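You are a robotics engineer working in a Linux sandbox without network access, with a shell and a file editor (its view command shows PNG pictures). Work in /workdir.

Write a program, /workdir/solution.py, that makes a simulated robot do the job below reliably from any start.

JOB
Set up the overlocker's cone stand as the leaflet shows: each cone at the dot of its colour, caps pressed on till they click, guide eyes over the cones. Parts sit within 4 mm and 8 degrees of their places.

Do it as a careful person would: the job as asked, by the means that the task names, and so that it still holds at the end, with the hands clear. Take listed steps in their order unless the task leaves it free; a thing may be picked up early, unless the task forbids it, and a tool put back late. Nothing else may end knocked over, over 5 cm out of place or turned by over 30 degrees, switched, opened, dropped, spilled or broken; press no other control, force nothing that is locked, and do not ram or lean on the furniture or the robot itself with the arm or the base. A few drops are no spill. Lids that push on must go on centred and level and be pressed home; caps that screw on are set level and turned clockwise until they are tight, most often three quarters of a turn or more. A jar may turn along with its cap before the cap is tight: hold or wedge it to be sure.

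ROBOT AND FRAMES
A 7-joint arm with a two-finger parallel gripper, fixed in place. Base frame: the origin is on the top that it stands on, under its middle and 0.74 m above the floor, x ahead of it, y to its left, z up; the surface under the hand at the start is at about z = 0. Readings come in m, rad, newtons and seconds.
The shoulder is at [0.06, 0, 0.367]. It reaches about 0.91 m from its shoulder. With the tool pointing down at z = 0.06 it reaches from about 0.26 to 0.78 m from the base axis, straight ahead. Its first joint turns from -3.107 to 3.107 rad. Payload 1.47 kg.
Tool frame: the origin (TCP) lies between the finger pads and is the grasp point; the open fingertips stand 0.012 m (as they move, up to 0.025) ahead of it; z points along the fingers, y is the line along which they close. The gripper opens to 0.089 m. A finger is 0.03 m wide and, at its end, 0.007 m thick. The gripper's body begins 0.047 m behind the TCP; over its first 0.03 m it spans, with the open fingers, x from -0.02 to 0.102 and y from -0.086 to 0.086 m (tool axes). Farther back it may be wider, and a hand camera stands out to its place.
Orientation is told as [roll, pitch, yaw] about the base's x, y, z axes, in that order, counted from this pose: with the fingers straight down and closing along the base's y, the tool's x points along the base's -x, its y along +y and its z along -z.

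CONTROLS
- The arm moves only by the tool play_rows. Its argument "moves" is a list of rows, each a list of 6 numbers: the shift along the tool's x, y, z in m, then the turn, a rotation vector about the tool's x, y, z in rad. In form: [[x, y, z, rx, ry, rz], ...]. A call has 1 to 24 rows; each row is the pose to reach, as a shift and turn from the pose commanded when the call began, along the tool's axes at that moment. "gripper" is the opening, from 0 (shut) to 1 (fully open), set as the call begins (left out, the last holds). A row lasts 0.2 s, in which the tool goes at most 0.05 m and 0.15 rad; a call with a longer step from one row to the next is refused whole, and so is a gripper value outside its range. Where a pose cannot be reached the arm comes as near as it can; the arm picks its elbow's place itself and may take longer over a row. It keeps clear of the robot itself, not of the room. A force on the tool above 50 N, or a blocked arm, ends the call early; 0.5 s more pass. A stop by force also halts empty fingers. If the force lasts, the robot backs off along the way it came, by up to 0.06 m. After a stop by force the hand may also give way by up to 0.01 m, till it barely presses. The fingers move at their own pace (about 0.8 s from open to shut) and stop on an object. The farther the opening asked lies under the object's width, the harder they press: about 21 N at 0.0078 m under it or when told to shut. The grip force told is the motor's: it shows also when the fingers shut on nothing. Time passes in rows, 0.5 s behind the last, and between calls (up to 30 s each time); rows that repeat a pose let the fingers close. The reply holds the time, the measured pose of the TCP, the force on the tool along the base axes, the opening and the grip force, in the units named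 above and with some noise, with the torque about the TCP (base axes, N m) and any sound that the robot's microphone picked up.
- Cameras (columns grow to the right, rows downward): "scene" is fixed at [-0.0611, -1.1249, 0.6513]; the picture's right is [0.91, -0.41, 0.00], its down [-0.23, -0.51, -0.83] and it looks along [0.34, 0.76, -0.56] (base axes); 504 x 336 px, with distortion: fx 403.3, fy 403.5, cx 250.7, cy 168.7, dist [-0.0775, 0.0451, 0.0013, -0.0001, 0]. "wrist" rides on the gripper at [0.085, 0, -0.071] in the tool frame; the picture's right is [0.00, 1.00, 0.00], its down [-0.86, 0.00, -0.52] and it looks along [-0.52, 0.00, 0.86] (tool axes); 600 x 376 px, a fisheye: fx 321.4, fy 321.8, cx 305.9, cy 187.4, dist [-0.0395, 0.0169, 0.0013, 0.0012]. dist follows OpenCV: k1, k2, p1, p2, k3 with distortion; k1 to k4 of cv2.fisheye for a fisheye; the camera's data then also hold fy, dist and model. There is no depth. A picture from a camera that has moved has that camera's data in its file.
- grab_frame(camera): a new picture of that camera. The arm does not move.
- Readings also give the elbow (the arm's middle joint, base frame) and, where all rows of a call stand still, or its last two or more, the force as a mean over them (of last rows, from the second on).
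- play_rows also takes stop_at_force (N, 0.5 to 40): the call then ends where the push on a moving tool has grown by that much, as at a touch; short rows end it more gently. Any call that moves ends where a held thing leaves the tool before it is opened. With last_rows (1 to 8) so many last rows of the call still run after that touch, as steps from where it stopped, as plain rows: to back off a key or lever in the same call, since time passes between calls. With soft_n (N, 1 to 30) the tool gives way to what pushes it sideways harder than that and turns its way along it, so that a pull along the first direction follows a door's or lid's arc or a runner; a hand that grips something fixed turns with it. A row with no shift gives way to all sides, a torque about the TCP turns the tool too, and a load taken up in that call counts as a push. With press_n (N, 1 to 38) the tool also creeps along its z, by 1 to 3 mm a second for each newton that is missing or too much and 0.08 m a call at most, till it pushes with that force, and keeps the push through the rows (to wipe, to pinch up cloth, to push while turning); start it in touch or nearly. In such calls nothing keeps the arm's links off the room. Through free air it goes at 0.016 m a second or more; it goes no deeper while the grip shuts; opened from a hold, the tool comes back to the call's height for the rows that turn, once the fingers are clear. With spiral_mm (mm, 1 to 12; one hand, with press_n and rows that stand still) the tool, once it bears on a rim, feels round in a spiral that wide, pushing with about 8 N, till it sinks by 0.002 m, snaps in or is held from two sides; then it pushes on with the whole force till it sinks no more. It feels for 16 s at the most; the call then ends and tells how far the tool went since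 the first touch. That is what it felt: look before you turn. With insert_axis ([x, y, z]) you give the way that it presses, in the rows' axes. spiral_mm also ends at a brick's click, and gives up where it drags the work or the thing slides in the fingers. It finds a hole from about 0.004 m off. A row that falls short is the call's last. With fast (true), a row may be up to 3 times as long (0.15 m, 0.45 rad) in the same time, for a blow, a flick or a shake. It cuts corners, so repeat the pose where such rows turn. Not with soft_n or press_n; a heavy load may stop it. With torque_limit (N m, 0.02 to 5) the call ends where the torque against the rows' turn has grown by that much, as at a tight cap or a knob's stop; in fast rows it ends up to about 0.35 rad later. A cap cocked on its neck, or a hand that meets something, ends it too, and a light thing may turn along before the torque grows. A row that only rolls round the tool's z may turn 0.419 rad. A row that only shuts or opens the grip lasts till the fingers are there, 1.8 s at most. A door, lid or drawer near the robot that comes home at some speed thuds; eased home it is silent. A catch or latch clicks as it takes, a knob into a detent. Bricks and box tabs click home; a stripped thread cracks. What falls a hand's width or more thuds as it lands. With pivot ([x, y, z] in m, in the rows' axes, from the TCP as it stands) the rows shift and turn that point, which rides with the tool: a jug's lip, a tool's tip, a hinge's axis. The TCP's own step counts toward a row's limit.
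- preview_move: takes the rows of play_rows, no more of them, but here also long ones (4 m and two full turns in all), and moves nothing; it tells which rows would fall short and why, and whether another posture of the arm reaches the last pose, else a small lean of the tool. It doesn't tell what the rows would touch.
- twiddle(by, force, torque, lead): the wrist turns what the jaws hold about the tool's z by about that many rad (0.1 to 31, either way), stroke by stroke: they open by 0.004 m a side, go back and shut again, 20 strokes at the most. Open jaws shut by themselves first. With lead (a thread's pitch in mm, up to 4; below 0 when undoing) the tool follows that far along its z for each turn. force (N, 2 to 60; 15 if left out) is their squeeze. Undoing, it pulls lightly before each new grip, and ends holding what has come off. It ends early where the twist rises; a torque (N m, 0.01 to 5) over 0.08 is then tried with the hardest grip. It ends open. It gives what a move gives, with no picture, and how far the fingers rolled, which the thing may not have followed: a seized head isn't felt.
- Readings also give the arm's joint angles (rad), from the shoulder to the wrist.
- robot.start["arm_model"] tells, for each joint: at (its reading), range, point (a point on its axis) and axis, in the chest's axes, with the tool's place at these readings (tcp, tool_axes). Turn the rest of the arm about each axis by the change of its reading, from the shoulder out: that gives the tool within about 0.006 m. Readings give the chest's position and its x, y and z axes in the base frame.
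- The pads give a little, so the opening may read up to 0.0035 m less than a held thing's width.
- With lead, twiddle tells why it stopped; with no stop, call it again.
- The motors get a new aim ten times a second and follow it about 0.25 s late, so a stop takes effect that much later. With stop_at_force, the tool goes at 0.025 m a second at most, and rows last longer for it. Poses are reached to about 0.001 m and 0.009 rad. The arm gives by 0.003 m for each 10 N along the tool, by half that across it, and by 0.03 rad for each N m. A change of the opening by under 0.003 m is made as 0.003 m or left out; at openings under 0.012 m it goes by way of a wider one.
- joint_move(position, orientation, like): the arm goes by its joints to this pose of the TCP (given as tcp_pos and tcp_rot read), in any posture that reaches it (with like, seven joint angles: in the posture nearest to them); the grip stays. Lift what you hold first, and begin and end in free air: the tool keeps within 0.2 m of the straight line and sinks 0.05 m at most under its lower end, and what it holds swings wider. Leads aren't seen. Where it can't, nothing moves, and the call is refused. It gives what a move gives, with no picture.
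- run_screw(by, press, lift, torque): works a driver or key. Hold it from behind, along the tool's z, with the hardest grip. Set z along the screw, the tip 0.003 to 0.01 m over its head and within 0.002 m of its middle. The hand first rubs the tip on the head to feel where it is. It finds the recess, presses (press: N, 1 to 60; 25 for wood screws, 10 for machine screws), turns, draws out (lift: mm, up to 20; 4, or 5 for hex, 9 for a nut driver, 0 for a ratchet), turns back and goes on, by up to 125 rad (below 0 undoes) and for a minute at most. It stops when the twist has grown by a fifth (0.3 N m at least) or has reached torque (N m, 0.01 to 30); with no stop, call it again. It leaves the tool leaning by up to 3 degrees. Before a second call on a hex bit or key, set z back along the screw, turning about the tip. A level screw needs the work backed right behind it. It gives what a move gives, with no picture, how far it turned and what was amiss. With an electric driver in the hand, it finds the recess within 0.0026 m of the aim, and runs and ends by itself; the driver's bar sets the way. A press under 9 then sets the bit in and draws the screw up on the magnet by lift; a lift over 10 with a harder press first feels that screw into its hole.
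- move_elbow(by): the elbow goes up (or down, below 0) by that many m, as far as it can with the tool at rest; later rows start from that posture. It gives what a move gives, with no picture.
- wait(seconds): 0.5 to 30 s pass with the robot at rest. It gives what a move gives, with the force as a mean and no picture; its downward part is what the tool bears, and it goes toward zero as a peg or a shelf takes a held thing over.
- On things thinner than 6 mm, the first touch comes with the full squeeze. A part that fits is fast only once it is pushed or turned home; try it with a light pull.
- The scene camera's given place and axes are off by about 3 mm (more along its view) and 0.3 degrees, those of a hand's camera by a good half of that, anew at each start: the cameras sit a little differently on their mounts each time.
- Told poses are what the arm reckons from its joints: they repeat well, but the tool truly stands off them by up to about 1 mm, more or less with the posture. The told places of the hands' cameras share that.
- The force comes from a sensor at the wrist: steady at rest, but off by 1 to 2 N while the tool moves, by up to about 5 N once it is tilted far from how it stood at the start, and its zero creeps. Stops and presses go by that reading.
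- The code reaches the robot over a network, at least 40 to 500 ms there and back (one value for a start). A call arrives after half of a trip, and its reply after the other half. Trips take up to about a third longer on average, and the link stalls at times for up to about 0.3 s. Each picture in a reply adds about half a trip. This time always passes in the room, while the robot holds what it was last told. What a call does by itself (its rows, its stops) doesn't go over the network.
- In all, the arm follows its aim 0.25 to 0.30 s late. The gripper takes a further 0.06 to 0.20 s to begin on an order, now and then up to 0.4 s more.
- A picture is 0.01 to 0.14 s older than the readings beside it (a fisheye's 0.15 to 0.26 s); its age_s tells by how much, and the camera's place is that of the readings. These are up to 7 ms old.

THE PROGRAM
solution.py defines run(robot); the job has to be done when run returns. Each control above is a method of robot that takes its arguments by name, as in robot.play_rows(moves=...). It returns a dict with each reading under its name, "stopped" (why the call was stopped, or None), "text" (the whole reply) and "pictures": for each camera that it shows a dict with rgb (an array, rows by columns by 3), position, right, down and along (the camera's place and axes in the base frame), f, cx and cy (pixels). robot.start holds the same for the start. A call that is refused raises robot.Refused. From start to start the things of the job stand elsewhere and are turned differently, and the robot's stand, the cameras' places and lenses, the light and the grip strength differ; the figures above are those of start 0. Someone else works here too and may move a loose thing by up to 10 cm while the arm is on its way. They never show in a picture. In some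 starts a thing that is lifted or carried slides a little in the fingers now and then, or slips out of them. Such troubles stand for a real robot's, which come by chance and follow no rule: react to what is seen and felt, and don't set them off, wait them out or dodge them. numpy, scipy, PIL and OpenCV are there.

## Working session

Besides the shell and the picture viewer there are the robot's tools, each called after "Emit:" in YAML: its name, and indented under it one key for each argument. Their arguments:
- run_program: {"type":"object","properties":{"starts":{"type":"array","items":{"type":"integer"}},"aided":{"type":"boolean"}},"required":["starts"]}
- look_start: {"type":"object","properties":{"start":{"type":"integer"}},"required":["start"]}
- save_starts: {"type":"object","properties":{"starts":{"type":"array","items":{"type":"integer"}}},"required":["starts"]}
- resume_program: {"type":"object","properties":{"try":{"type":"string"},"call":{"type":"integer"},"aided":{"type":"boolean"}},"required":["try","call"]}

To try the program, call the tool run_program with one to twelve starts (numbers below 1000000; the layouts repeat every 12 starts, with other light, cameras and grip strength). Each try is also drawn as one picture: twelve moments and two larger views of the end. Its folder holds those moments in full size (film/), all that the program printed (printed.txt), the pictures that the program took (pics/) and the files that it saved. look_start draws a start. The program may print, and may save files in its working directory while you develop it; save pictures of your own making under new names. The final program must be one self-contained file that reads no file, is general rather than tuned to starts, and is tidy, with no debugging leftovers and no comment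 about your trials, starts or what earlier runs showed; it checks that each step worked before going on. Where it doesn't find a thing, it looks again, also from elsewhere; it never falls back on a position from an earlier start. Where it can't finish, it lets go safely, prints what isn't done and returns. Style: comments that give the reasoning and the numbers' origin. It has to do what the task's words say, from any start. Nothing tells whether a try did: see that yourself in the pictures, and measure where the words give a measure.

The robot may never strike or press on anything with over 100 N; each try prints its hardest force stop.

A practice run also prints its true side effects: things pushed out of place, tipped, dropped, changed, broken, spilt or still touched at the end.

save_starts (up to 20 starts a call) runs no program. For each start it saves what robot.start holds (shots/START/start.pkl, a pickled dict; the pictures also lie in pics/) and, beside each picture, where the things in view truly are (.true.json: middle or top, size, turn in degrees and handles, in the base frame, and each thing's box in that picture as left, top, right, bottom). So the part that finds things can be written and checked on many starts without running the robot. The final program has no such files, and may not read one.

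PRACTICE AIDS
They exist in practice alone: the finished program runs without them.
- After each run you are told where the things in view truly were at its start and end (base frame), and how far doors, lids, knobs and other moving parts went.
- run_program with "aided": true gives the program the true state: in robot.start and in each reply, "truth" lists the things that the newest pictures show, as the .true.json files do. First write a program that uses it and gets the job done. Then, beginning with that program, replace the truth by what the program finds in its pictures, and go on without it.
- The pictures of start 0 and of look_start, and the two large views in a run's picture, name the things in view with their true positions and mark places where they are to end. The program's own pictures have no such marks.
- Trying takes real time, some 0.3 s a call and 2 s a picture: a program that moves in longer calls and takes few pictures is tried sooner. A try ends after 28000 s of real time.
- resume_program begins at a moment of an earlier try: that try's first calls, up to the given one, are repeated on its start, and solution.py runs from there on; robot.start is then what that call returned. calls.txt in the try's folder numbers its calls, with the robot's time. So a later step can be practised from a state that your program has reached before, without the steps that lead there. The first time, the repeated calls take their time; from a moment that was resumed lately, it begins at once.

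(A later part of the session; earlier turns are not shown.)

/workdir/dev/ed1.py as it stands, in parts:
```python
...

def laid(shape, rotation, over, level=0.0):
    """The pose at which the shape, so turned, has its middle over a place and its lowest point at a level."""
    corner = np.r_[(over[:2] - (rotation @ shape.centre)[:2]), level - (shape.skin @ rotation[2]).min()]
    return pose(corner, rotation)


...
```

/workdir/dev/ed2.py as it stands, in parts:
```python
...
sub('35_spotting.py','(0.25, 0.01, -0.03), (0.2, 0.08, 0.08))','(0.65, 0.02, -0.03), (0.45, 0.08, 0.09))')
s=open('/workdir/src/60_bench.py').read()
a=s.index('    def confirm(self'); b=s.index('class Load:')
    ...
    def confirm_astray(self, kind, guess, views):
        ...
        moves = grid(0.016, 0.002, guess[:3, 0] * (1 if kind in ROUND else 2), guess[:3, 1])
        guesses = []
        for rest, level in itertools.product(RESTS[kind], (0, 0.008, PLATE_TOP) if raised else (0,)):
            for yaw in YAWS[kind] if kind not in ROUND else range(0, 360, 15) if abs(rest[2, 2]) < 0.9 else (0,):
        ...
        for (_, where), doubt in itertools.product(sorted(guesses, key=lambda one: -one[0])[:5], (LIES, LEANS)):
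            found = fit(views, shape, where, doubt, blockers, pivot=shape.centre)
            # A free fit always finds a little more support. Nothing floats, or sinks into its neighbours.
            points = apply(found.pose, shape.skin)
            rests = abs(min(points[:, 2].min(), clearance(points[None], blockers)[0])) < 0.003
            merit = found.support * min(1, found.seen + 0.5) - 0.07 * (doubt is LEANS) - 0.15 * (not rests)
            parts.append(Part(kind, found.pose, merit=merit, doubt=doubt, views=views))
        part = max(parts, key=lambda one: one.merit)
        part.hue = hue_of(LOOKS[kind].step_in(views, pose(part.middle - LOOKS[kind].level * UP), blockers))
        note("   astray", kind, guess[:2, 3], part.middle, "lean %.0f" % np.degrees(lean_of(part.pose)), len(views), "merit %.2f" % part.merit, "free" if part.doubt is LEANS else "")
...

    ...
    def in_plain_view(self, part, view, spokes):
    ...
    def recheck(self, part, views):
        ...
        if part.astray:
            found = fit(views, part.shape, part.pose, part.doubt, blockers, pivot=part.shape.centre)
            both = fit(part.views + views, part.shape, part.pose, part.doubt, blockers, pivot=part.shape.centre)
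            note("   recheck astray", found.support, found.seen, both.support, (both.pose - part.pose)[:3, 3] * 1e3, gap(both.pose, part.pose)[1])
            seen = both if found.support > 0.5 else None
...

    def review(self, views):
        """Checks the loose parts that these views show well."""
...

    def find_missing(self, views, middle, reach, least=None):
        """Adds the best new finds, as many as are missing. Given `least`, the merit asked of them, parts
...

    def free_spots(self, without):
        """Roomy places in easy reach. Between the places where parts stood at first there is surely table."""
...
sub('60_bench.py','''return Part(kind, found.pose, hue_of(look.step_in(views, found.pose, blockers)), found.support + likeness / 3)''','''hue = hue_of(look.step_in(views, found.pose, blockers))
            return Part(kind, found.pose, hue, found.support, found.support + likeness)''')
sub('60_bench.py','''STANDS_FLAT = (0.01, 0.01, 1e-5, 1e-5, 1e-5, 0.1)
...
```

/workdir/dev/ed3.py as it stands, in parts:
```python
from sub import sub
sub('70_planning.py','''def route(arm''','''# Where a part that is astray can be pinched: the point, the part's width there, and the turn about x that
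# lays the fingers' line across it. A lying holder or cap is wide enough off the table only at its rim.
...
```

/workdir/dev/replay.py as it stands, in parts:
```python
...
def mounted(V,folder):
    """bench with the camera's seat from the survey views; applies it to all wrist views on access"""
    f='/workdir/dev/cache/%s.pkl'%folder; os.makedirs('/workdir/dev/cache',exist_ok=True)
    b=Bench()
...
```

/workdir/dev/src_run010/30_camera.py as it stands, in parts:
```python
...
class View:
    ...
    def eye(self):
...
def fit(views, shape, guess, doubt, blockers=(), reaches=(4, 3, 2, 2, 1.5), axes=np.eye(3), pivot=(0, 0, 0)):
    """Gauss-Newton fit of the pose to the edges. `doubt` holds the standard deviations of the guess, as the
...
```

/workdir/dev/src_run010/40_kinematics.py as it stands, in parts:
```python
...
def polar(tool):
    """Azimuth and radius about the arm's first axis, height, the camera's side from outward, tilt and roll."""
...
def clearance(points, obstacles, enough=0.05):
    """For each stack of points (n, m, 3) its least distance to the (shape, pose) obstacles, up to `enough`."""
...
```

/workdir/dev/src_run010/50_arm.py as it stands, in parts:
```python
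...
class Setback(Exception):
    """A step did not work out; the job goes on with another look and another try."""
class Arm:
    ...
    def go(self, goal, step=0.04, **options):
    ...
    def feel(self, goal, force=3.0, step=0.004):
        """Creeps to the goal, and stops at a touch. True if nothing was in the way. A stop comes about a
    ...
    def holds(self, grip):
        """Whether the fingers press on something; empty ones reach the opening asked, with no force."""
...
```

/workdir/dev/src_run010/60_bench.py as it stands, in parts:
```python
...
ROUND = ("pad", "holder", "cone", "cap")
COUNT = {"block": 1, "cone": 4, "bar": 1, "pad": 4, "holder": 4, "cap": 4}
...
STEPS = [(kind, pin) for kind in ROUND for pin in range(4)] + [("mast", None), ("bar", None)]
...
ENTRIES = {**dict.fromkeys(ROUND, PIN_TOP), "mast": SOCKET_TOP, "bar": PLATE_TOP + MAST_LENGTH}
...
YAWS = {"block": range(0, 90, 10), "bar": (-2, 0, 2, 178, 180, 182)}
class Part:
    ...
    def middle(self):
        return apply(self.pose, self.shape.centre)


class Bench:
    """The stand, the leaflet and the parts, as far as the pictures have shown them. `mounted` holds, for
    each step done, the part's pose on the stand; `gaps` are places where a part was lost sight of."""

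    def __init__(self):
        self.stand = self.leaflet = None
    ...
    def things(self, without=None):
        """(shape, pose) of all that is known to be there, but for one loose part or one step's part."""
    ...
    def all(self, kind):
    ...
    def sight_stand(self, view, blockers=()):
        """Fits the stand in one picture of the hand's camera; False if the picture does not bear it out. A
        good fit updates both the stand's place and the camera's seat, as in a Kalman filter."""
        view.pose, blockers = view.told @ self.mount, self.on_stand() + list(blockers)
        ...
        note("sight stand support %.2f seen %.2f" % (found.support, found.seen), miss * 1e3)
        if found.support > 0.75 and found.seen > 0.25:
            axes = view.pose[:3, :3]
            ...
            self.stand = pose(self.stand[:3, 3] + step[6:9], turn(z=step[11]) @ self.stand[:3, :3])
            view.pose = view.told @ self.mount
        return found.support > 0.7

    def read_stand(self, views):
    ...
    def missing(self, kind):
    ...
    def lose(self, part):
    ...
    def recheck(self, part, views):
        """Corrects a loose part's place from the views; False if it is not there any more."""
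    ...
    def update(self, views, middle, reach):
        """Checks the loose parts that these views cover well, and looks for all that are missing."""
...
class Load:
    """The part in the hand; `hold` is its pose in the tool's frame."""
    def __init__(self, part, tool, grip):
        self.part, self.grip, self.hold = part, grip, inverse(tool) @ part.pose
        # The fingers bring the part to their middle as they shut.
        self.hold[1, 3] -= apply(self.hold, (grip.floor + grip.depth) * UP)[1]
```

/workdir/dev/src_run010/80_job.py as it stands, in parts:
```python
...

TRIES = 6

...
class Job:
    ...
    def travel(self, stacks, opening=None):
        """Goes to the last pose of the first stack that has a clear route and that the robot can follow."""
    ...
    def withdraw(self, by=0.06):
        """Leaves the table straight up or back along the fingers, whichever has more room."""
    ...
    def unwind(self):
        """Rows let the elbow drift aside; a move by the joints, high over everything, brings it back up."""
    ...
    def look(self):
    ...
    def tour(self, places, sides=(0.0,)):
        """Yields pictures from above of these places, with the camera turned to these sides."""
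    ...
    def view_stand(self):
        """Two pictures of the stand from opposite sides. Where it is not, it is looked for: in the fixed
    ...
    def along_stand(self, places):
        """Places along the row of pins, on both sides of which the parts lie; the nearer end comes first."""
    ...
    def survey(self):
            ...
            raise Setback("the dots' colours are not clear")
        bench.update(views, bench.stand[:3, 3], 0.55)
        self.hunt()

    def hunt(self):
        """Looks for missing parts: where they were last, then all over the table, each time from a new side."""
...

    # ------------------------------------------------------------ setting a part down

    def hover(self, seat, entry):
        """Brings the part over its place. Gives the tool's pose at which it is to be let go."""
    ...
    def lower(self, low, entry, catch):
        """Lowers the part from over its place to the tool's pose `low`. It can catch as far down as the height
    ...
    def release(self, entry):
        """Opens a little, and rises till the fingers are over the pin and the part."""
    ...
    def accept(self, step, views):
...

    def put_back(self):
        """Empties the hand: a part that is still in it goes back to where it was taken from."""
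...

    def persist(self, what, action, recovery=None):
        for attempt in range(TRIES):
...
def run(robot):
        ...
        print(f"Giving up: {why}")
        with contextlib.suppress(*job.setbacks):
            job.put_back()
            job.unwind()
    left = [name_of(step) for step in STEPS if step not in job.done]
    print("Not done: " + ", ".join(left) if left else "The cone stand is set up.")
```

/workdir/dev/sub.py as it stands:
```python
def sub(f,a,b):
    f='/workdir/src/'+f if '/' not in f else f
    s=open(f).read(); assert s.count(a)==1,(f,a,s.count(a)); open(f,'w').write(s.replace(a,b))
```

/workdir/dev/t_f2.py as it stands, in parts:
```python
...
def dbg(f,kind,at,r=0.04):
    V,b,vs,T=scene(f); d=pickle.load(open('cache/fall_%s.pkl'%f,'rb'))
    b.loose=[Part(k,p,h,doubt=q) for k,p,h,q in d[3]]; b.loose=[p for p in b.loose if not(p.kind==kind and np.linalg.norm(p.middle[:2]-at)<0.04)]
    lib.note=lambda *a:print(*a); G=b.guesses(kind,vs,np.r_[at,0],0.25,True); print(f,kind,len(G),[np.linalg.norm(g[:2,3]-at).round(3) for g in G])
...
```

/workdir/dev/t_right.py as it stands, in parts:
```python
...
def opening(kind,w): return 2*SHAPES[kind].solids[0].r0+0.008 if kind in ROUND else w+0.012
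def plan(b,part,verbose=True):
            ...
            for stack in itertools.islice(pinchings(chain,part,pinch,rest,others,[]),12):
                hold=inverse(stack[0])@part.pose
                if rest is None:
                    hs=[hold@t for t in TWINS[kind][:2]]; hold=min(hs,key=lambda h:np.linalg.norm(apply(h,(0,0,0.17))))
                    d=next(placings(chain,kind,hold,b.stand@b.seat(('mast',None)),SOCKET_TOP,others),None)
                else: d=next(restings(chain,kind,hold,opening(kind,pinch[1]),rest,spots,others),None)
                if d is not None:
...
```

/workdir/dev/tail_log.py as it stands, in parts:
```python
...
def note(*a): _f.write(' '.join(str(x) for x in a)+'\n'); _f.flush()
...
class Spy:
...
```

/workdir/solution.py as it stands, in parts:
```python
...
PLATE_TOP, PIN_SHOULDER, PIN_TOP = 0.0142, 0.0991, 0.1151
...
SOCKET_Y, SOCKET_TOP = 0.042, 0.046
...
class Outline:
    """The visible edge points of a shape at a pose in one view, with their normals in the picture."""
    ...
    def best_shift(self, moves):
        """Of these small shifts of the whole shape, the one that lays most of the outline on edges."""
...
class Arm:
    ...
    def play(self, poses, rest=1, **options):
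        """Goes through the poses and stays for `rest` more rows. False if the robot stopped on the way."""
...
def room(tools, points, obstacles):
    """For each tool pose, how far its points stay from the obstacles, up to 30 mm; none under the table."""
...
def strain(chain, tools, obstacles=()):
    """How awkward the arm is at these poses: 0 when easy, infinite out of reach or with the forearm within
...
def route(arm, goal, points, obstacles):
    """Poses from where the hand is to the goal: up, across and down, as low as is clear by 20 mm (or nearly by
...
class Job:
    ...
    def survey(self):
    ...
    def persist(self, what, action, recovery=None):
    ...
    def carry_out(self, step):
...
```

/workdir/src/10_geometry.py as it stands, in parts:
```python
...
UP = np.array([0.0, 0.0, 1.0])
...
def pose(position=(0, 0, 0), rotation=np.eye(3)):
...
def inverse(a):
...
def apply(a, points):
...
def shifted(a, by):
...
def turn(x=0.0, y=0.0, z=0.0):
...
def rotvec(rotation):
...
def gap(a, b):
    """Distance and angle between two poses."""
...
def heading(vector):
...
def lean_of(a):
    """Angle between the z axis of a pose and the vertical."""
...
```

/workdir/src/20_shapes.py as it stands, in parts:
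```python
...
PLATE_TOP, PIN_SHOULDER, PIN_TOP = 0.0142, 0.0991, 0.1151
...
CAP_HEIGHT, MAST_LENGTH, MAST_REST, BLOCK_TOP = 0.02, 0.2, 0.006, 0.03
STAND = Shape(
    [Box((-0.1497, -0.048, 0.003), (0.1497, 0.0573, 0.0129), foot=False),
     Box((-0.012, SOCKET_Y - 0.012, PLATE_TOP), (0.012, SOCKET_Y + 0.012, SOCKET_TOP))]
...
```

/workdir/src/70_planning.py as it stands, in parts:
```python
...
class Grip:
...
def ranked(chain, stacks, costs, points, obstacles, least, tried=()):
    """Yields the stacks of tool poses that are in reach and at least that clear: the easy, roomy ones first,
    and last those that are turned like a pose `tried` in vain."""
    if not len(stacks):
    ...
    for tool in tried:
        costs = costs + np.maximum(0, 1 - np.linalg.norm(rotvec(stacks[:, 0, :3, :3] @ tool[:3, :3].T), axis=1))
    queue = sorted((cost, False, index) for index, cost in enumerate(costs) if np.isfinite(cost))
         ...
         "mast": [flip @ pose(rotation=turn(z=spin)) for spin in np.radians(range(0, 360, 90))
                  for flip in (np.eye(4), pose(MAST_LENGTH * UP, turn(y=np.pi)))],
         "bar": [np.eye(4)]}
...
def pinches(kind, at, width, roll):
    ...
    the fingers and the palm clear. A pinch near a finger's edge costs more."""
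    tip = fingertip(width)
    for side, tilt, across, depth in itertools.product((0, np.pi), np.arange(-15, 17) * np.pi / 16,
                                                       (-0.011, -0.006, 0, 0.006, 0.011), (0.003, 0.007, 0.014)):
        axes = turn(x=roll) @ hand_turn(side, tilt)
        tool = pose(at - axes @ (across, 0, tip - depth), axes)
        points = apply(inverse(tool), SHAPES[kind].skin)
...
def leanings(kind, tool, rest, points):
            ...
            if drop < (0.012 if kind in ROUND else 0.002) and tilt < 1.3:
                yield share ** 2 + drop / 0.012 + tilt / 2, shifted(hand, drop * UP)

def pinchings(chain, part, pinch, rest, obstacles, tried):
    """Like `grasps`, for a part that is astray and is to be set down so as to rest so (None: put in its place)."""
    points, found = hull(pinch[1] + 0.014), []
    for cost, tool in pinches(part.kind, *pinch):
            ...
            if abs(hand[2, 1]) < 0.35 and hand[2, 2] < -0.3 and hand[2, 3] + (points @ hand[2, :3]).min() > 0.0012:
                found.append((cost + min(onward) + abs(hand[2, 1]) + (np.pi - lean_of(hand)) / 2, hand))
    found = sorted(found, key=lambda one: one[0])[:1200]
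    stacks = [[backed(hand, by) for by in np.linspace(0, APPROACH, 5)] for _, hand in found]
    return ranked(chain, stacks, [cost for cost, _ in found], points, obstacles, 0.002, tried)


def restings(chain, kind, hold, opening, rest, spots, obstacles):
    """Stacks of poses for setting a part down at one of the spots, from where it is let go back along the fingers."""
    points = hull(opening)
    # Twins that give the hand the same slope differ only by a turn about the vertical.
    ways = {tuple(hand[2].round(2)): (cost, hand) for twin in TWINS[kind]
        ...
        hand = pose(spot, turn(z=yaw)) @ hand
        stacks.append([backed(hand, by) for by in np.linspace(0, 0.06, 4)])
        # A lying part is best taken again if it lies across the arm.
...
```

```bash
cd /workdir/dev && cat > ed4.py <<'E'
from sub import sub
sub('60_bench.py','found.support, found.support + likeness)','found.support, found.support + likeness / 5)')
sub('60_bench.py','''- 0.15 * (not rests)
            merit -= 0.3 * (not right_way_up(kind, found.pose, views))
''','''- 0.3 * (
                not rests or not right_way_up(kind, found.pose, views))
''')
sub('60_bench.py','''                if upright and upright.support > (astray.merit - 0.08 if astray else 0.8 if least else 0):
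                    found.append(upright)
                elif astray and astray.merit > least:
                    found.append(astray)
            for part in sorted(filter(None, found), key=lambda part: -part.merit):
                others = [thing for thing in self.things() if not (part.astray and thing[0] is STAND)]
                if self.missing(kind) and clearance(part.middle[None, None], others)[0] > 0:
''','''                standing = upright and upright.support > (astray.merit - 0.08 if astray else 0.8 if least else 0)
                found.append(upright if standing else astray)
            for part in sorted(filter(None, found), key=lambda part: -part.merit):
                others = [thing for thing in self.things() if not (part.astray and thing[0] is STAND)]
                if self.missing(kind) and part.merit > least and clearance(part.middle[None, None], others)[0] > 0:
''')
sub('60_bench.py','def find_missing(self, views, middle, reach, least=None):','def find_missing(self, views, middle, reach, least=0.0):')
sub('60_bench.py','def free_spots(self, without):','def free_spots(self, without=None):')
sub('60_bench.py','''        self.part, self.grip, self.hold = part, grip, inverse(tool) @ part.pose
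''','''        self.part, self.grip, self.hold = part, grip, inverse(tool) @ part.pose
        if part.kind == "mast" and np.linalg.norm(self.hold[:3, 3]) < MAST_LENGTH / 2:
            # Its two ends are alike: the one in the fingers is the top.
            self.hold = self.hold @ END_FOR_END
''')
sub('60_bench.py','''

def laid(''','''END_FOR_END = pose(MAST_LENGTH * UP, turn(y=np.pi))


def laid(''')
sub('70_planning.py','(np.eye(4), pose(MAST_LENGTH * UP, turn(y=np.pi)))','(np.eye(4), END_FOR_END)')
sub('70_planning.py','''    tip = fingertip(width)
    for side''','''    # The mast's flat faces hold without the fingertips reaching its axis, which lies only 5 mm over the table.
    tip, short = fingertip(width), 0.003 * (kind == "mast")
    for side''')
sub('70_planning.py','(across, 0, tip - depth), axes)','(across, 0, tip - depth + short), axes)')
sub('70_planning.py','drop / 0.012 + tilt / 2, shifted','drop / 0.012 + tilt ** 2 / 2, shifted')
sub('70_planning.py','''    points, found = hull(pinch[1] + 0.014), []''','''    points, found = hull(pinch[1] + 0.014), {}''')
sub('70_planning.py','''                found.append((cost + min(onward) + abs(hand[2, 1]) + (np.pi - lean_of(hand)) / 2, hand))
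    found = sorted(found, key=lambda one: one[0])[:1200]
    stacks = [[backed(hand, by) for by in np.linspace(0, APPROACH, 5)] for _, hand in found]
    return ranked(chain, stacks, [cost for cost, _ in found], points, obstacles, 0.002, tried)
''','''                found[(hand.round(4) + 0.0).tobytes()] = (
                    cost + min(onward) + 2 * abs(hand[2, 1]) + (np.pi - lean_of(hand)) ** 2 / 2, hand)
    found = sorted(found.values(), key=lambda one: one[0])
    for first in range(0, len(found), 600):
        costs, hands = zip(*found[first:first + 600])
        stacks = [[backed(hand, by) for by in np.linspace(0, APPROACH, 5)] for hand in hands]
        yield from ranked(chain, stacks, costs, points, obstacles, 0.002, tried)
''')
sub('70_planning.py','''def restings(chain, kind, hold, opening, rest, spots, obstacles):
    """Stacks of poses for setting a part down at one of the spots, from where it is let go back along the fingers."""
    points = hull(opening)
''','''def wide_open(load):
    """An opening that leaves a round part free to fall upright between the fingers."""
    return 2 * load.part.shape.solids[0].r0 + 0.008 if load.part.kind in ROUND else load.grip.open


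def restings(chain, load, rest, spots, obstacles):
    """Stacks of poses for setting a part down at one of the spots: where it is let go, the way back along the
    fingers, and the way down to it."""
    kind, hold, points = load.part.kind, load.hold, hull(wide_open(load))
''')
sub('70_planning.py','''[backed(hand, by) for by in np.linspace(0, 0.06, 4)])''','''[hand, backed(hand, 0.03), backed(hand, 0.06), shifted(hand, 0.02 * UP), shifted(hand, 0.04 * UP)])''')
sub('70_planning.py','''    and last those that are turned like a pose `tried` in vain."""''','''    and last those that are like a pose `tried` in vain."""''')
sub('70_planning.py','''        costs = costs + np.maximum(0, 1 - np.linalg.norm(rotvec(stacks[:, 0, :3, :3] @ tool[:3, :3].T), axis=1))''','''        angles = np.linalg.norm(rotvec(stacks[:, 0, :3, :3] @ tool[:3, :3].T), axis=1)
        costs = costs + np.maximum(0, 1 - angles) * (np.linalg.norm(stacks[:, 0, :3, 3] - tool[:3, 3], axis=1) < 0.04)''')

s=open('/workdir/src/80_job.py').read()
a=s.index('        bench.update(views, bench.stand[:3, 3], 0.55)\n        self.hunt()\n\n    def hunt'); b=s.index('    # ------------------------------------------------------------ setting a part down')
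s=s[:a]+'''        bench.find_missing(views, bench.stand[:3, 3], 0.55)
        self.hunt()
        bench.homes = [part.pose[:3, 3] * [1, 1, 0] for part in bench.loose]

    def hunt(self):
        """Looks for missing parts, upright or not: round where they were last, then all over the table, each
        time from a new side. The longer it takes, the less clear a find has to be."""
        bench, views = self.bench, []
        for side, near, least in ((0.0, True, 0.8), (1.5, True, 0.74), (0.0, False, 0.72), (-1.2, False, 0.62)):
            note("missing", {kind: bench.missing(kind) for kind in COUNT if bench.missing(kind)})
            if not any(map(bench.missing, COUNT)):
                bench.gaps = []
                return
            if near:
                # Two views 0.22 m apart tell a part's height to about a millimetre.
                gaps = bench.gaps[-2:]
                places = [place + turn(z=heading(place - AXIS) + side) @ (0, aside, 0)
                          for place in gaps for aside in (-0.11, 0.11)]
                areas = [(place, 0.3) for place in gaps]
            else:
                places, areas = self.along_stand((-0.45, -0.23, 0, 0.23, 0.45)), [(bench.stand[:3, 3], 0.7)]
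            new = list(self.tour(places, [side]))
            views += new
            bench.review(new)
            for middle, reach in areas:
                bench.find_missing(views, middle, reach, least)

    # ------------------------------------------------------------ taking a part

    def take(self, part, grip, stacks):
        """Grasps the part by the first of the stacks that the hand gets to, and lifts it. False if there is none."""
        arm, bench = self.arm, self.bench
        stack = self.travel(stacks, grip.open)
        if stack is None:
            return False
        note("== fetch", part.kind, part.pose[:3, 3], polar(stack[0]), "astray" if part.astray else "")

        # Someone may have moved things meanwhile: the part is checked, and at a first try its neighbours too.
        view, planned = self.look(), part.pose
        near = [other for other in bench.loose if other is not part and not self.tried
                and np.linalg.norm(other.middle - part.middle) < 0.15 and bench.in_plain_view(other, view, 11)]
        self.tried.append(stack[0])
        if not all([bench.recheck(one, [view]) for one in [part] + near]):
            raise Setback("a part is not where it was")
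        goal = part.pose @ inverse(planned) @ stack[0]
        reached = arm.go(backed(goal, 0.05), rest=0) and arm.feel(goal, 4)
        if part.astray and not reached and gap(arm.tool, goal)[0] < 0.004:
            # Its height is less sure: the fingers may touch the table just short of the goal.
            arm.go(shifted(arm.tool, 0.002 * UP))
        elif not reached or gap(arm.tool, goal)[0] > 0.003:
            self.withdraw(0.1)
            bench.lose(part)
            raise Setback("the hand did not get down to the part")

        arm.grip(grip.shut)
        # Felt gives by 7 mm; the other parts read within 3.5 mm of their width.
        least, most = grip.width - (0.009 if part.kind == "pad" else 0.0035), grip.width + 0.0035
        if not arm.holds(grip) or not least < arm.width < most + 0.004 * part.astray:
            arm.grip(grip.open)
            self.withdraw(0.1)
            bench.lose(part)
            raise Setback("the fingers did not shut on the part")
        self.tried.pop()
        bench.loose.remove(part)
        self.load = Load(part, arm.tool, grip)
        in_block = part.kind == "mast" and not part.astray
        if not ((not in_block or arm.go(shifted(arm.aim, BLOCK_TOP * UP), 0.005)) and self.withdraw() and arm.holds(grip)):
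            raise Setback("the part did not come up with the hand")
        return True

    def fetch(self, step):
        """Takes the nearest part that suits the step, by a grasp with which it can also be put in its place."""
        arm, bench, (kind, pin) = self.arm, self.bench, step
        seat = bench.stand @ bench.seat(step)
        if abs(arm.joints[2]) > 0.5:
            self.unwind()
        for _ in range(3):
            parts = [part for part in bench.all(kind) if kind != "cone" or same_hue(part.hue, bench.hues[pin])]
            parts.sort(key=lambda part: np.linalg.norm(part.middle - seat[:3, 3]))
            for part in parts:
                others, grip = bench.things(part), GRIPS[kind]
                if not part.astray:
                    stacks = grasps(arm.chain, part, others, self.tried)
                elif kind == "mast":
                    # It cannot stand on the table, so it goes to its socket straight from where it lies.
                    stacks = pinchings(arm.chain, part, PINCHES[kind][0], None, others, self.tried)
                else:
                    continue
                if self.take(part, grip, (stack for stack in itertools.islice(stacks, 200) if exists(placings(
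                        arm.chain, kind, Load(part, stack[0], grip).hold, seat, ENTRIES[kind], others)))):
                    return
            if not any(map(self.shift, parts)):
                break
        raise Setback(f"no {kind} is to be seen where the hand can take it")

    def shift(self, part):
        """Moves a part that is astray or hemmed in to an open place: upright if the hand can turn it that far,
        else resting so that it can next time. False if the hand finds no way to take it."""
        chain, others, spots = self.arm.chain, self.bench.things(part), self.bench.free_spots(part)
        for rest, pinch in itertools.product(RESTS[part.kind], PINCHES[part.kind]):
            grip = Grip(pinch[1], pinch[0][2], 0)
            stacks = itertools.islice(pinchings(chain, part, pinch, rest, others, self.tried), 30)
            if self.take(part, grip, (stack for stack in stacks
                                      if exists(restings(chain, Load(part, stack[0], grip), rest, spots, others)))):
                self.set_down()
                self.hunt()
                return True
        return False

'''+s[b:]
a=s.index('    def put_back'); b=s.index('    def persist')
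s=s[:a]+'''    def set_down(self):
        """Sets the part in the hand down in the open, in the handiest way of resting that the hand can give it."""
        arm, bench, load = self.arm, self.bench, self.load
        part, spots = load.part, bench.free_spots()
        stack = self.travel(itertools.chain.from_iterable(itertools.islice(
            restings(arm.chain, load, rest, spots, bench.things()), 4) for rest in RESTS[part.kind]))
        if stack is None or not arm.holds(load.grip):
            raise Setback("the part could not be set down")
        note("== set down", part.kind, stack[0][:3, 3], polar(stack[0]), lean_of(stack[0] @ load.hold))
        arm.feel(stack[0], step=0.003)
        where = arm.tool @ load.hold
        part = Part(part.kind, laid(part.shape, where[:3, :3], apply(where, part.shape.centre)), doubt=LIES)
        self.load = None
        bench.loose.append(part)
        arm.grip(wide_open(load))
        self.withdraw(0.08)
        # How it came to rest has to be seen. Only a bar on its end is too tall and thin to be spotted.
        if part.middle[2] < 0.1:
            bench.lose(part)

    def put_back(self):
        """Empties the hand: a part that is still in it is set down, the mast where it was taken from."""
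        arm, load = self.arm, self.load
        if load and not arm.holds(load.grip):
            self.let_go()
        elif load and load.part.kind == "mast" and not load.part.astray:
            if not self.lower(self.hover(load.part.pose, BLOCK_TOP), BLOCK_TOP, BLOCK_TOP):
                raise Setback("the mast does not go back into its block")
            self.release(BLOCK_TOP)
        elif load:
            self.set_down()

    def let_go(self):
        """Opens where the hand is, and rises over the pins. A part is first lowered onto whatever is under it."""
        arm, load = self.arm, self.load
        if arm.holds(load.grip):
            arm.feel(shifted(arm.aim, -apply(arm.aim, self.hull())[:, 2].min() * UP))
        self.load = None
        self.bench.gaps.append(apply(arm.tool @ load.hold, load.part.shape.centre))
        arm.grip(load.grip.loose)
        arm.go(shifted(arm.aim, max(0.05, PIN_TOP + 0.05 - arm.aim[2, 3]) * UP), 0.02)

    def recover(self, step):
        """Takes stock with an empty hand: where the stand is, whether the part is on it, where the others are.
        Parts that have fallen over are set up again before they get in the way."""
        bench, kind = self.bench, step[0]
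        self.put_back()
        self.unwind()
        views = self.view_stand()
        seat = (bench.stand @ bench.seat(step))[:2, 3]
        if step not in bench.mounted and any(np.linalg.norm(place[:2] - seat) < 0.04 for place in bench.gaps):
            self.accept(step, views)
        bench.review(views)
        self.hunt()
        # A part that is nowhere on the table may have dropped onto a pin.
        for other in STEPS:
            if other[0] == kind and other not in bench.mounted and bench.missing(kind):
                self.accept(other, views)
        for _ in range(3):
            if not any(map(self.shift, [part for part in bench.loose if part.astray and part.kind != "mast"])):
                break

'''+s[b:]
s=s.replace('''        with contextlib.suppress(*job.setbacks):
            job.put_back()
            job.unwind()
''','''        with contextlib.suppress(*job.setbacks):
            job.put_back()
        with contextlib.suppress(*job.setbacks):
            if job.load:
                job.let_go()
            job.unwind()
''').replace('TRIES = 6','TRIES = 7')
open('/workdir/src/80_job.py','w').write(s)
sub('60_bench.py','''        if found.support > 0.75 and found.seen > 0.25:''','''        if found.support > 0.75 and found.seen > 0.25:''')
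sub('t_right.py'.join(['/workdir/dev/','']),'''                hold=inverse(stack[0])@part.pose
                if rest is None:
                    hs=[hold@t for t in TWINS[kind][:2]]; hold=min(hs,key=lambda h:np.linalg.norm(apply(h,(0,0,0.17))))
''','''                load=Load(part,stack[0],Grip(pinch[1],pinch[0][2],0)); hold=load.hold
                if rest is None:
''')
sub('/workdir/dev/t_right.py','restings(chain,kind,hold,opening(kind,pinch[1]),rest,spots,others)','restings(chain,load,rest,spots,others)')
E
python3 ed4.py; (python3 t_fall.py 011_start8 011_start9 > o1.txt 2>&1 &  python3 t_fall.py 011_start10 > o2.txt 2>&1; wait); grep -v "cap \[.* 0 0" o1.txt o2.txt | grep -E "cone|bar|Err|mast" | cut -c8-; (python3 t_right.py 011_start8 011_start9 > o1.txt 2>&1 &  python3 t_right.py 011_start10 > o2.txt 2>&1; wait); cat o1.txt o2.txt | sed 's/array//g'
```

```text
011_start8 0.8 75 {'cone': 3, 'holder': 1}
    cone [ 0.648 -0.243  0.022] d1.2 98 94 0.87 True True
011_start8 0.72 92 {'cone': 1, 'holder': 1}
    cone [ 0.557 -0.134  0.038] d14.7 0 0 0.79 True False
    cone [0.425 0.302 0.022] d0.6 95 94 0.76 True False
    cone [ 0.529 -0.207  0.029] d4.4 107 109 0.65 True True
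    mast [ 0.237 -0.248  0.009] d12.7 89 87 0.84 True True
    cone [ 0.614 -0.295  0.025] d3.3 99 94 0.87 True True
    cone [ 0.349 -0.301  0.022] d0.8 95 94 0.87 True False
    bar [ 0.402 -0.091  0.029] d1.2 90 90 0.85 True False
011_start10 0.8 81 {'bar': 1, 'pad': 2, 'holder': 1, 'cap': 1}
    mast [0.54  0.131 0.013] d1.6 86 86 0.91 True True
    cone [0.433 0.151 0.052] d0.8 0 0 0.90 True False
    cone [0.564 0.118 0.026] d4.0 97 94 0.85 True True
011_start10 0.72 141 {'bar': 1, 'pad': 1, 'cap': 1}
    bar [0.448 0.296 0.009] d72.9 0 171 0.69 False False
start8 cone [ 0.65 -0.24  0.02] 98 (0, 0, ([-1.98,  0.73,  0.  ]), ([-0.36, -0.98,  0.  ]), 'lean 0.00 drop 1.0') 3s
start8 holder [ 0.6  -0.33  0.01] 103 (0, 0, ([-0.25, -0.81,  0.  ]), ([0.67, 0.76, 0.  ]), 'lean 0.22 drop 1.0') 0s
start8 cone [ 0.56 -0.13  0.04] 0 (0, 0, ([-2.08,  0.39, -0.  ]), ([-0.34,  0.39, -0.  ]), 'lean 0.00 drop 1.0') 10s
start8 cone [0.42 0.3  0.02] 95 (0, 0, ([-1.93,  0.67,  0.  ]), ([-0.35, -0.98,  0.  ]), 'lean 0.00 drop 1.0') 1s
start8 cone [ 0.53 -0.21  0.03] 107 (0, 0, ([-2.08,  0.69,  0.02]), ([-0.88, -1.18,  0.  ]), 'lean 0.00 drop 1.0') 1s
start9 mast [ 0.24 -0.25  0.01] 89 (0, 0, ([ 0.31, -0.53,  0.37]), ([0.52, 0.98, 0.  ]), 'lean 0.00 drop 14.2') 0s
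start9 cone [ 0.61 -0.3   0.02] 99 (0, 0, ([-2.17,  0.36,  0.  ]), ([-0.53, -1.22,  0.  ]), 'lean 0.15 drop 1.0') 1s
start9 cone [ 0.35 -0.3   0.02] 95 (0, 0, ([ 1.77, -0.47, -0.  ]), ([-1.46,  0.88,  0.  ]), 'lean 0.30 drop 1.1') 2s
start9 bar [ 0.4  -0.09  0.03] 90 (1, 3, ([0.42, 0.39, 0.  ]), ([ 1.13, -1.18,  0.  ]), 'lean 1.57 drop 1.0') 2s
start9 pad [ 0.31 -0.2   0.02] 0 (0, 0, ([ 0.41,  0.  , -0.  ]), ([ 1.69, -0.  ,  0.  ]), 'lean 0.00 drop 1.0') 7s
start10 mast [0.54 0.13 0.01] 86 (1, 0, ([ 0.82, -0.07, -0.13]), ([ 1.62,  0.  , -0.  ]), 'lean 1.57 drop 1.0') 4s
start10 cone [0.43 0.15 0.05] 0 (0, 0, ([-0.12,  0.2 ,  0.  ]), ([0.24, 0.2 , 0.  ]), 'lean 0.00 drop 1.0') 9s
start10 cone [0.56 0.12 0.03] 97 None 18s
start10 holder [0.3  0.12 0.01] 103 (0, 1, ([-0.64,  0.22, -0.26]), ([-0.85, -1.12,  0.  ]), 'lean 0.45 drop 5.1') 1s
start10 holder [ 0.24 -0.03  0.03] 0 (0, 0, ([-0.09,  0.39,  0.  ]), ([0.24, 0.39, 0.  ]), 'lean 0.00 drop 1.0') 1s
start10 pad [0.5  0.34 0.02] 27 (0, 0, ([-1.19,  0.46, -0.07]), ([-0.81, -0.  ,  0.  ]), 'lean 0.00 drop 3.6') 2s
start10 cap [0.54 0.27 0.02] 112 (0, 0, ([ 1.24,  0.19, -0.  ]), ([-0.83, -1.22,  0.  ]), 'lean 0.55 drop 1.2') 1s
```

```bash
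cd /workdir/dev && cat > ed5.py <<'E'
from sub import sub
sub('60_bench.py','''        return apply(self.pose, self.shape.centre)
''','''        return apply(self.pose, self.shape.centre)

    def refit(self, views, blockers):
        """Fits a part that is astray. The mast lies on a face; its glints would only mislead about that."""
        doubt = np.multiply(self.doubt, (1, 1, 1, 0.05 if self.kind == "mast" else 1, 1, 1))
        return fit(views, self.shape, self.pose, doubt, blockers, axes=turn(z=heading(self.pose[:3, 2])),
                   pivot=self.shape.centre)
''')
sub('60_bench.py','''            found = fit(views, shape, where, doubt, blockers, pivot=shape.centre)
            # A free fit always finds a little more support. Nothing floats, or sinks into its neighbours.
            points = apply(found.pose, shape.skin)
            rests = abs(min(points[:, 2].min(), clearance(points[None], blockers)[0])) < 0.003
            merit = found.support * min(1, found.seen + 0.5) - 0.07 * (doubt is LEANS) - 0.3 * (
                not rests or not right_way_up(kind, found.pose, views))
            parts.append(Part(kind, found.pose, merit=merit, doubt=doubt, views=views))
''','''            found = Part(kind, where, doubt=doubt).refit(views, blockers)
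            # Nothing floats, or reaches deep into the table or its neighbours.
            outer, inner = (apply(found.pose, shape.centre + share * (shape.skin - shape.centre)) for share in (1, 0.7))
            outer, inner = (min(points[:, 2].min(), clearance(points[None], blockers)[0]) for points in (outer, inner))
            likely = outer < 0.004 and inner > -0.001 and right_way_up(kind, found.pose, views)
            # A free fit always finds a little more support.
            merit = found.support * min(1, found.seen + 0.5) - 0.07 * (doubt is LEANS) - 0.3 * (not likely)
            parts.append(Part(kind, found.pose, merit=merit, doubt=doubt, views=views))
''')
sub('60_bench.py','''            found = fit(views, part.shape, part.pose, part.doubt, blockers, pivot=part.shape.centre)
            both = fit(part.views + views, part.shape, part.pose, part.doubt, blockers, pivot=part.shape.centre)
''','''            found, both = part.refit(views, blockers), part.refit(part.views + views, blockers)
''')
sub('60_bench.py','''False if the picture does not bear it out. A
''','''False if the picture speaks against it. A
''')
sub('60_bench.py','''            view.pose = view.told @ self.mount
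        return found.support > 0.7
''','''            view.pose = view.told @ self.mount
        return found.support > 0.7 or found.seen < 0.1
''')
E
python3 ed5.py; sed -i "s/^dbg('011_start8','cone'.*/dbg('011_start10','bar',(0.424,0.228),0.2); dbg('011_start8','cone',(0.555,-0.131))/" t_f2.py; sed -i "s/b.loose=\[p for p in b.loose if not(p.kind==kind and np.linalg.norm(p.middle\[:2\]-at)<0.04)\]/b.loose=[p for p in b.loose if not(p.kind==kind and np.linalg.norm(p.middle[:2]-at)<0.1)]/" t_f2.py; python3 t_f2.py | grep -v hole | cut -c1-200
```

```text
011_start10 bar 5 [np.float64(0.02), np.float64(0.051), np.float64(0.077), np.float64(0.056), np.float64(0.092)]
   confirm bar [0.4024 0.2369] moved 5.2 3 support 0.85 like 0.68
   astray bar [0.404 0.232] [0.4204 0.2294 0.0088] lean 0 3 merit 0.55 
   confirm bar [0.375  0.1706] moved 25.0 3 support 0.69 like 0.40
   astray bar [0.388 0.192] [0.3931 0.1632 0.0088] lean 0 3 merit 0.38 
   confirm bar [0.4298 0.3033] moved 6.2 3 support 0.63 like 0.29
   astray bar [0.436 0.304] [0.4479 0.2952 0.0078] lean 7 3 merit 0.29 free
   confirm bar [0.4297 0.3031] moved 19.9 3 support 0.64 like 0.29
   astray bar [0.424 0.284] [0.4222 0.2545 0.0374] lean 90 3 merit 0.39 
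   confirm bar [0.3871 0.1619] moved 18.0 3 support 0.46 like 0.37
   astray bar [0.372 0.152] [0.3754 0.1272 0.0375] lean 90 2 merit 0.34 
011_start8 cone 12 [np.float64(0.083), np.float64(0.006), np.float64(0.011), np.float64(0.039), np.float64(0.042), np.float64(0.066), np.float64(0.046), np.float64(0.058), np.float64(0.044), np.float6
   confirm cone [ 0.5536 -0.1267] moved 10.3 3 support 0.57 like 0.97
   confirm cone [ 0.5573 -0.1338] moved 14.4 3 support 0.65 like 1.00
   astray cone [ 0.549 -0.122] [ 0.5556 -0.1316  0.0458] lean 0 2 merit 0.85 
   confirm cone [ 0.5289 -0.1414] moved 12.6 3 support 0.33 like 0.29
   astray cone [ 0.522 -0.152] [ 0.5126 -0.1388  0.0431] lean 177 3 merit 0.37 free
```

```bash
cd /workdir/dev && cat > ed6.py <<'E'
from sub import sub
s=open('/workdir/src/60_bench.py').read()
a=s.index('        guesses = []\n        for rest, level'); b=s.index('            found = Part(kind, where, doubt=doubt)')
s=s[:a]+'''
        def scored(rotation, level):
            where = laid(shape, rotation, over, level)
            outlines = [Outline(view, shape, where, blockers) for view in views]
            # A pose that is mostly hidden must not win by its few points.
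            score = (sum(one.best_shift(moves) for one in outlines if len(one.points))
                     / sum(len(one.points) + 0.2 * one.all for one in outlines))
            return np.max(score), shifted(where, moves[np.argmax(score)])

        guesses = []
        for rest, level in itertools.product(RESTS[kind], (0, 0.008, PLATE_TOP) if raised else (0,)):
            yaws = YAWS[kind] if kind not in ROUND else range(0, 360, 15) if abs(rest[2, 2]) < 0.9 else (0,)
            guesses += sorted((scored(guess[:3, :3] @ turn(z=yaw) @ rest, level) for yaw in np.radians(yaws)),
                              key=lambda one: -one[0])[:2]
        parts = []
        for (_, where), doubt in itertools.product(sorted(guesses, key=lambda one: -one[0])[:10], (LIES, LEANS)):
'''+s[b:]
open('/workdir/src/60_bench.py','w').write(s)
E
python3 ed6.py; python3 t_f2.py | grep astray | cut -c1-200; (python3 t_det.py 0 1 2 3 4 5 > o1.txt 2>&1 &  python3 t_det.py 6 7 8 9 10 11 > o2.txt 2>&1; wait); cat o1.txt o2.txt | cut -c1-100
cat > exp_right.py <<'E'


def run(robot):
    import traceback
    robot=Spy(robot); job=Job(robot); arm,bench=job.arm,job.bench
    rng=np.random.default_rng(int(abs(arm.tool[0,3])*1e5)+SEED)
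    job.survey()
    for step in EXP_STEPS:
        try:
            job.tried=[]; kind=step[0]
            if kind=='bar': bench.mounted['mast',None]=pose((0,SOCKET_Y,PLATE_TOP))
            seat=bench.stand@bench.seat(step)
            try: job.persist('x',lambda:job.fetch(step),lambda:job.recover(step))
            finally: bench.mounted.pop(('mast',None),None)
            load=job.load
            stack=next(placings(arm.chain,kind,load.hold,seat,ENTRIES[kind],bench.things()))
            path=route(arm,stack[-1],job.hull(),bench.things())
            k=int(rng.integers(1,max(2,len(path)*2//3)))
            goal=path[k]
            for _ in range(20):
                t=goal@pose(rotation=turn(*(rng.normal(size=3)*[0.45,0.45,0])))
                if kind=='bar': t=shifted(goal@pose(rotation=turn(x=rng.choice([-0.9,0.9]))),0.03*UP)
                if np.isfinite(strain(arm.chain,[t])[0]) and room([t],job.hull(),bench.things())[0]>0.01 and gap(t,goal)[1]>(0.1 if kind in('mast','pad') else 0.5): break
            else: t=goal
            arm.play(path[:k+1],rest=0); arm.go(t); arm.grip(load.grip.open)
            note('== dropped',kind,load.part.pose[:3,3],(arm.tool@load.hold)[:3,3])
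            job.persist('right',lambda:job.recover(step))
            note('== result',kind,'missing',bench.missing(kind),'astray',[p.kind for p in bench.loose if p.astray])
            if kind=='mast':
                job.persist('mast',lambda:job.carry_out(step),lambda:job.recover(step)); note('== result mast placed')
        except Exception: note(traceback.format_exc()); job.load=None
    robot.grab_frame(camera='scene')
E
cat > bx.sh <<'E'
#!/bin/sh
# bx.sh experiment.py 'python lines'
cd /workdir && (cat src/*.py dev/tail_log.py; echo "$2"; cat dev/$1) > solution.py && python3 -m py_compile solution.py && rm -rf __pycache__ && wc solution.py
E
chmod +x bx.sh; ./bx.sh exp_right.py "SEED=1; EXP_STEPS=[('cone',0),('holder',0),('cap',0),('bar',None),('mast',None)]"
```

```text
   astray bar [0.404 0.232] [0.4195 0.2292 0.0231] lean 180 3 merit 0.58 
   astray bar [0.388 0.192] [0.3995 0.2208 0.023 ] lean 0 3 merit 0.49 
   astray bar [0.436 0.304] [0.4479 0.2952 0.0078] lean 7 3 merit 0.29 free
   astray bar [0.424 0.284] [0.4222 0.2545 0.0374] lean 90 3 merit 0.39 
   astray bar [0.372 0.152] [0.3778 0.1294 0.0437] lean 90 2 merit 0.36 
   astray cone [ 0.549 -0.122] [ 0.5556 -0.1316  0.0458] lean 0 2 merit 0.85 
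   astray cone [ 0.522 -0.152] [ 0.5145 -0.1663  0.0302] lean 95 3 merit 0.43 
0 17 {} {'mast': 0.2, 'cone': 1.4, 'bar': 0.6, 'pad': 0.6, 'holder': 0.7, 'cap': 196.4} [0.73, -0.02
1 15 {} {'mast': 1.3, 'cone': 0.6, 'bar': 1.3, 'pad': 1.5, 'holder': 1.3, 'cap': 252.6} [0.94, -0.01
2 14 {} {'mast': 0.7, 'cone': 1.4, 'bar': 0.6, 'pad': 1.8, 'holder': 0.7, 'cap': 89.9} [0.89, -0.01,
3 18 {} {'mast': 1.3, 'cone': 1.6, 'bar': 2.5, 'pad': 0.6, 'holder': 1.5, 'cap': 198.3} [0.78, -0.01
4 15 {} {'mast': 1.4, 'cone': 1.2, 'bar': 1.9, 'pad': 2.0, 'holder': 2.0, 'cap': 104.0} [0.85, -0.02
5 15 {} {'mast': 1.6, 'cone': 1.1, 'bar': 0.6, 'pad': 1.2, 'holder': 1.0, 'cap': 284.9} [0.94, -0.01
6 17 {} {'mast': 1.2, 'cone': 1.9, 'bar': 0.4, 'pad': 1.3, 'holder': 1.2, 'cap': 204.9} [0.96, -0.04
7 17 {} {'mast': 0.9, 'cone': 2.2, 'bar': 3.0, 'pad': 1.1, 'holder': 1.6, 'cap': 152.8} [0.86, -0.01
8 14 {} {'mast': 1.0, 'cone': 1.0, 'bar': 3.0, 'pad': 1.8, 'holder': 1.5, 'cap': 241.6} [0.86, -0.01
9 15 {} {'mast': 3.5, 'cone': 1.3, 'bar': 1.0, 'pad': 0.8, 'holder': 0.9, 'cap': 275.3} [0.96, -0.02
10 15 {} {'mast': 0.8, 'cone': 0.9, 'bar': 0.8, 'pad': 1.4, 'holder': 0.6, 'cap': 270.1} [0.99, -0.0
11 16 {} {'mast': 1.5, 'cone': 1.1, 'bar': 0.9, 'pad': 1.6, 'holder': 1.7, 'cap': 82.7} [0.76, -0.04
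  1853  12747 101468 solution.py
```

Emit:
run_program:
  starts: [8,9,0]
  aided: true

```text
start 8: the program ran to its end; ended at 2700 s after 920 calls; force stops 0; side effects: none; picture: runs/012_start8/film.png
truly, at the start (base frame, m): felt pad middle [0.323, 0.004, 0.004], turned -66.0 degrees; cone holder middle [0.344, -0.079, 0.019], turned -19.0 degrees; thread cone middle [0.737, -0.191, 0.038], turned -33.0 degrees; felt pad middle [0.689, -0.271, 0.004], turned -57.0 degrees; cone holder middle [0.627, -0.353, 0.019], turned -49.0 degrees; thread cone middle [0.784, -0.261, 0.038], turned -39.0 degrees; felt pad middle [0.338, 0.129, 0.004], turned -62.0 degrees; cone holder middle [0.229, 0.021, 0.019], turned -11.0 degrees; thread cone middle [0.426, 0.089, 0.038], turned -36.0 degrees; felt pad middle [0.707, -0.373, 0.004], turned -40.0 degrees; cone holder middle [0.552, -0.42, 0.019], turned -41.0 degrees; thread cone middle [0.457, 0.184, 0.038], turned -26.0 degrees; mast middle [0.765, -0.464, 0.106], turned -34.0 degrees; thread guide bar middle [0.46, -0.252, 0.009], turned -69.0 degrees; cone cap middle [0.206, -0.065, 0.01], turned -35.0 degrees; cone cap middle [0.207, 0.098, 0.01], turned -28.0 degrees
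truly, at the end (base frame, m): felt pad middle [0.323, 0.004, 0.004], turned -66.0 degrees; cone holder middle [0.396, 0.245, 0.019], turned 22.0 degrees; thread cone middle [0.532, 0.055, 0.038], turned -8.0 degrees; felt pad middle [0.689, -0.271, 0.004], turned -57.0 degrees; cone holder middle [0.627, -0.353, 0.019], turned -49.0 degrees; thread cone middle [0.784, -0.261, 0.038], turned -39.0 degrees; felt pad middle [0.338, 0.129, 0.004], turned -62.0 degrees; cone holder middle [0.229, 0.021, 0.019], turned -11.0 degrees; thread cone middle [0.426, 0.089, 0.038], turned -36.0 degrees; felt pad middle [0.695, -0.374, 0.004], turned -40.0 degrees; cone holder middle [0.552, -0.42, 0.019], turned -41.0 degrees; thread cone middle [0.457, 0.184, 0.038], turned -26.0 degrees; mast middle [0.584, -0.044, 0.04], turned -42.0 degrees; thread guide bar middle [0.485, -0.264, 0.009], turned -30.0 degrees; cone cap middle [0.356, -0.239, 0.01], turned 102.0 degrees; cone cap middle [0.207, 0.098, 0.01], turned -28.0 degrees
mast: a part is not where it was
mast: the part is not to be seen in its place
mast: the hand did not get down to the part
mast: a part is not where it was
mast: a part is not where it was
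mast: the fingers did not shut on the part
mast: the fingers did not shut on the part

start 9: the program ran to its end; ended at 814 s after 373 calls; force stops 0; side effects: none; picture: runs/012_start9/film.png
truly, at the start (base frame, m): felt pad middle [0.658, -0.138, 0.004], turned 173.0 degrees; cone holder middle [0.573, -0.004, 0.019], turned -174.0 degrees; thread cone middle [0.243, -0.386, 0.038], turned -174.0 degrees; felt pad middle [0.231, -0.186, 0.004], turned -152.0 degrees; cone holder middle [0.222, -0.088, 0.019], turned -172.0 degrees; thread cone middle [0.166, -0.276, 0.038], turned 178.0 degrees; felt pad middle [0.756, -0.162, 0.004], turned -165.0 degrees; cone holder middle [0.643, -0.066, 0.019], turned -149.0 degrees; thread cone middle [0.679, -0.274, 0.038], turned 176.0 degrees; felt pad middle [0.14, -0.185, 0.004], turned 161.0 degrees; cone holder middle [0.151, -0.072, 0.019], turned 172.0 degrees; thread cone middle [0.788, -0.259, 0.038], turned 176.0 degrees; mast middle [-0.005, -0.21, 0.106], turned -173.0 degrees; thread guide bar middle [0.393, -0.041, 0.009], turned -168.0 degrees; cone cap middle [0.733, -0.061, 0.01], turned -141.0 degrees; cone cap middle [0.825, -0.03, 0.01], turned 166.0 degrees
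truly, at the end (base frame, m): felt pad middle [0.659, -0.137, 0.004], turned 174.0 degrees; cone holder middle [0.573, -0.004, 0.019], turned -174.0 degrees; thread cone middle [0.527, -0.091, 0.038], turned -46.0 degrees; felt pad middle [0.231, -0.186, 0.004], turned -152.0 degrees; thread cone middle [0.166, -0.276, 0.038], turned 178.0 degrees; felt pad middle [0.756, -0.162, 0.004], turned -165.0 degrees; cone holder middle [0.788, -0.209, 0.012], turned 135.0 degrees; thread cone middle [0.679, -0.274, 0.038], turned 176.0 degrees; felt pad middle [0.14, -0.185, 0.004], turned 161.0 degrees; cone holder middle [0.151, -0.072, 0.019], turned 172.0 degrees; thread cone middle [0.788, -0.259, 0.038], turned 176.0 degrees; mast middle [0.45, -0.241, 0.114], turned -90.0 degrees; thread guide bar middle [0.398, -0.047, 0.009], turned 29.0 degrees; cone cap middle [0.699, -0.015, 0.01], turned 42.0 degrees; cone cap middle [0.825, -0.03, 0.01], turned 166.0 degrees; cone cap middle [0.85, -0.195, 0.01], turned -154.0 degrees
right: a part is not where it was
mast: the part could not be brought to its place

start 0: the program ran to its end; ended at 1074 s after 471 calls; force stops 0; side effects: none; picture: runs/012_start0/film.png
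truly, at the start (base frame, m): felt pad middle [0.31, -0.124, 0.004], turned -84.0 degrees; cone holder middle [0.196, -0.13, 0.019], turned -74.0 degrees; thread cone middle [0.434, -0.571, 0.038], turned -67.0 degrees; felt pad middle [0.256, -0.56, 0.004], turned -80.0 degrees; cone holder middle [0.189, -0.51, 0.019], turned -78.0 degrees; thread cone middle [0.423, -0.684, 0.038], turned -102.0 degrees; felt pad middle [0.253, -0.017, 0.004], turned -67.0 degrees; cone holder middle [0.121, -0.15, 0.019], turned -77.0 degrees; thread cone middle [0.444, -0.154, 0.038], turned -120.0 degrees; felt pad middle [0.296, -0.681, 0.004], turned -91.0 degrees; cone holder middle [0.12, -0.607, 0.019], turned -57.0 degrees; thread cone middle [0.457, -0.027, 0.038], turned -72.0 degrees; mast middle [0.172, -0.709, 0.106], turned -91.0 degrees; thread guide bar middle [0.126, -0.343, 0.009], turned -113.0 degrees; cone cap middle [0.177, -0.034, 0.01], turned -94.0 degrees; cone cap middle [0.17, 0.045, 0.01], turned -64.0 degrees
truly, at the end (base frame, m): felt pad middle [0.31, -0.124, 0.004], turned -84.0 degrees; cone holder middle [0.147, -0.431, 0.019], turned 161.0 degrees; thread cone middle [0.449, -0.31, 0.038], turned -178.0 degrees; felt pad middle [0.256, -0.56, 0.004], turned -80.0 degrees; cone holder middle [0.189, -0.51, 0.019], turned -78.0 degrees; thread cone middle [0.423, -0.684, 0.038], turned -102.0 degrees; felt pad middle [0.253, -0.017, 0.004], turned -67.0 degrees; cone holder middle [0.121, -0.15, 0.019], turned -77.0 degrees; thread cone middle [0.444, -0.154, 0.038], turned -120.0 degrees; felt pad middle [0.296, -0.681, 0.004], turned -91.0 degrees; cone holder middle [0.12, -0.607, 0.019], turned -57.0 degrees; thread cone middle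 [0.457, -0.027, 0.038], turned -72.0 degrees; mast middle [0.341, -0.35, 0.114], turned -90.0 degrees; thread guide bar middle [0.053, -0.316, 0.009], turned -97.0 degrees; cone cap middle [0.177, -0.034, 0.01], turned -94.0 degrees; cone cap middle [0.17, 0.045, 0.01], turned -64.0 degrees
x: the fingers did not shut on the part
right: the arm stopped on its way
right: a part is not where it was
```

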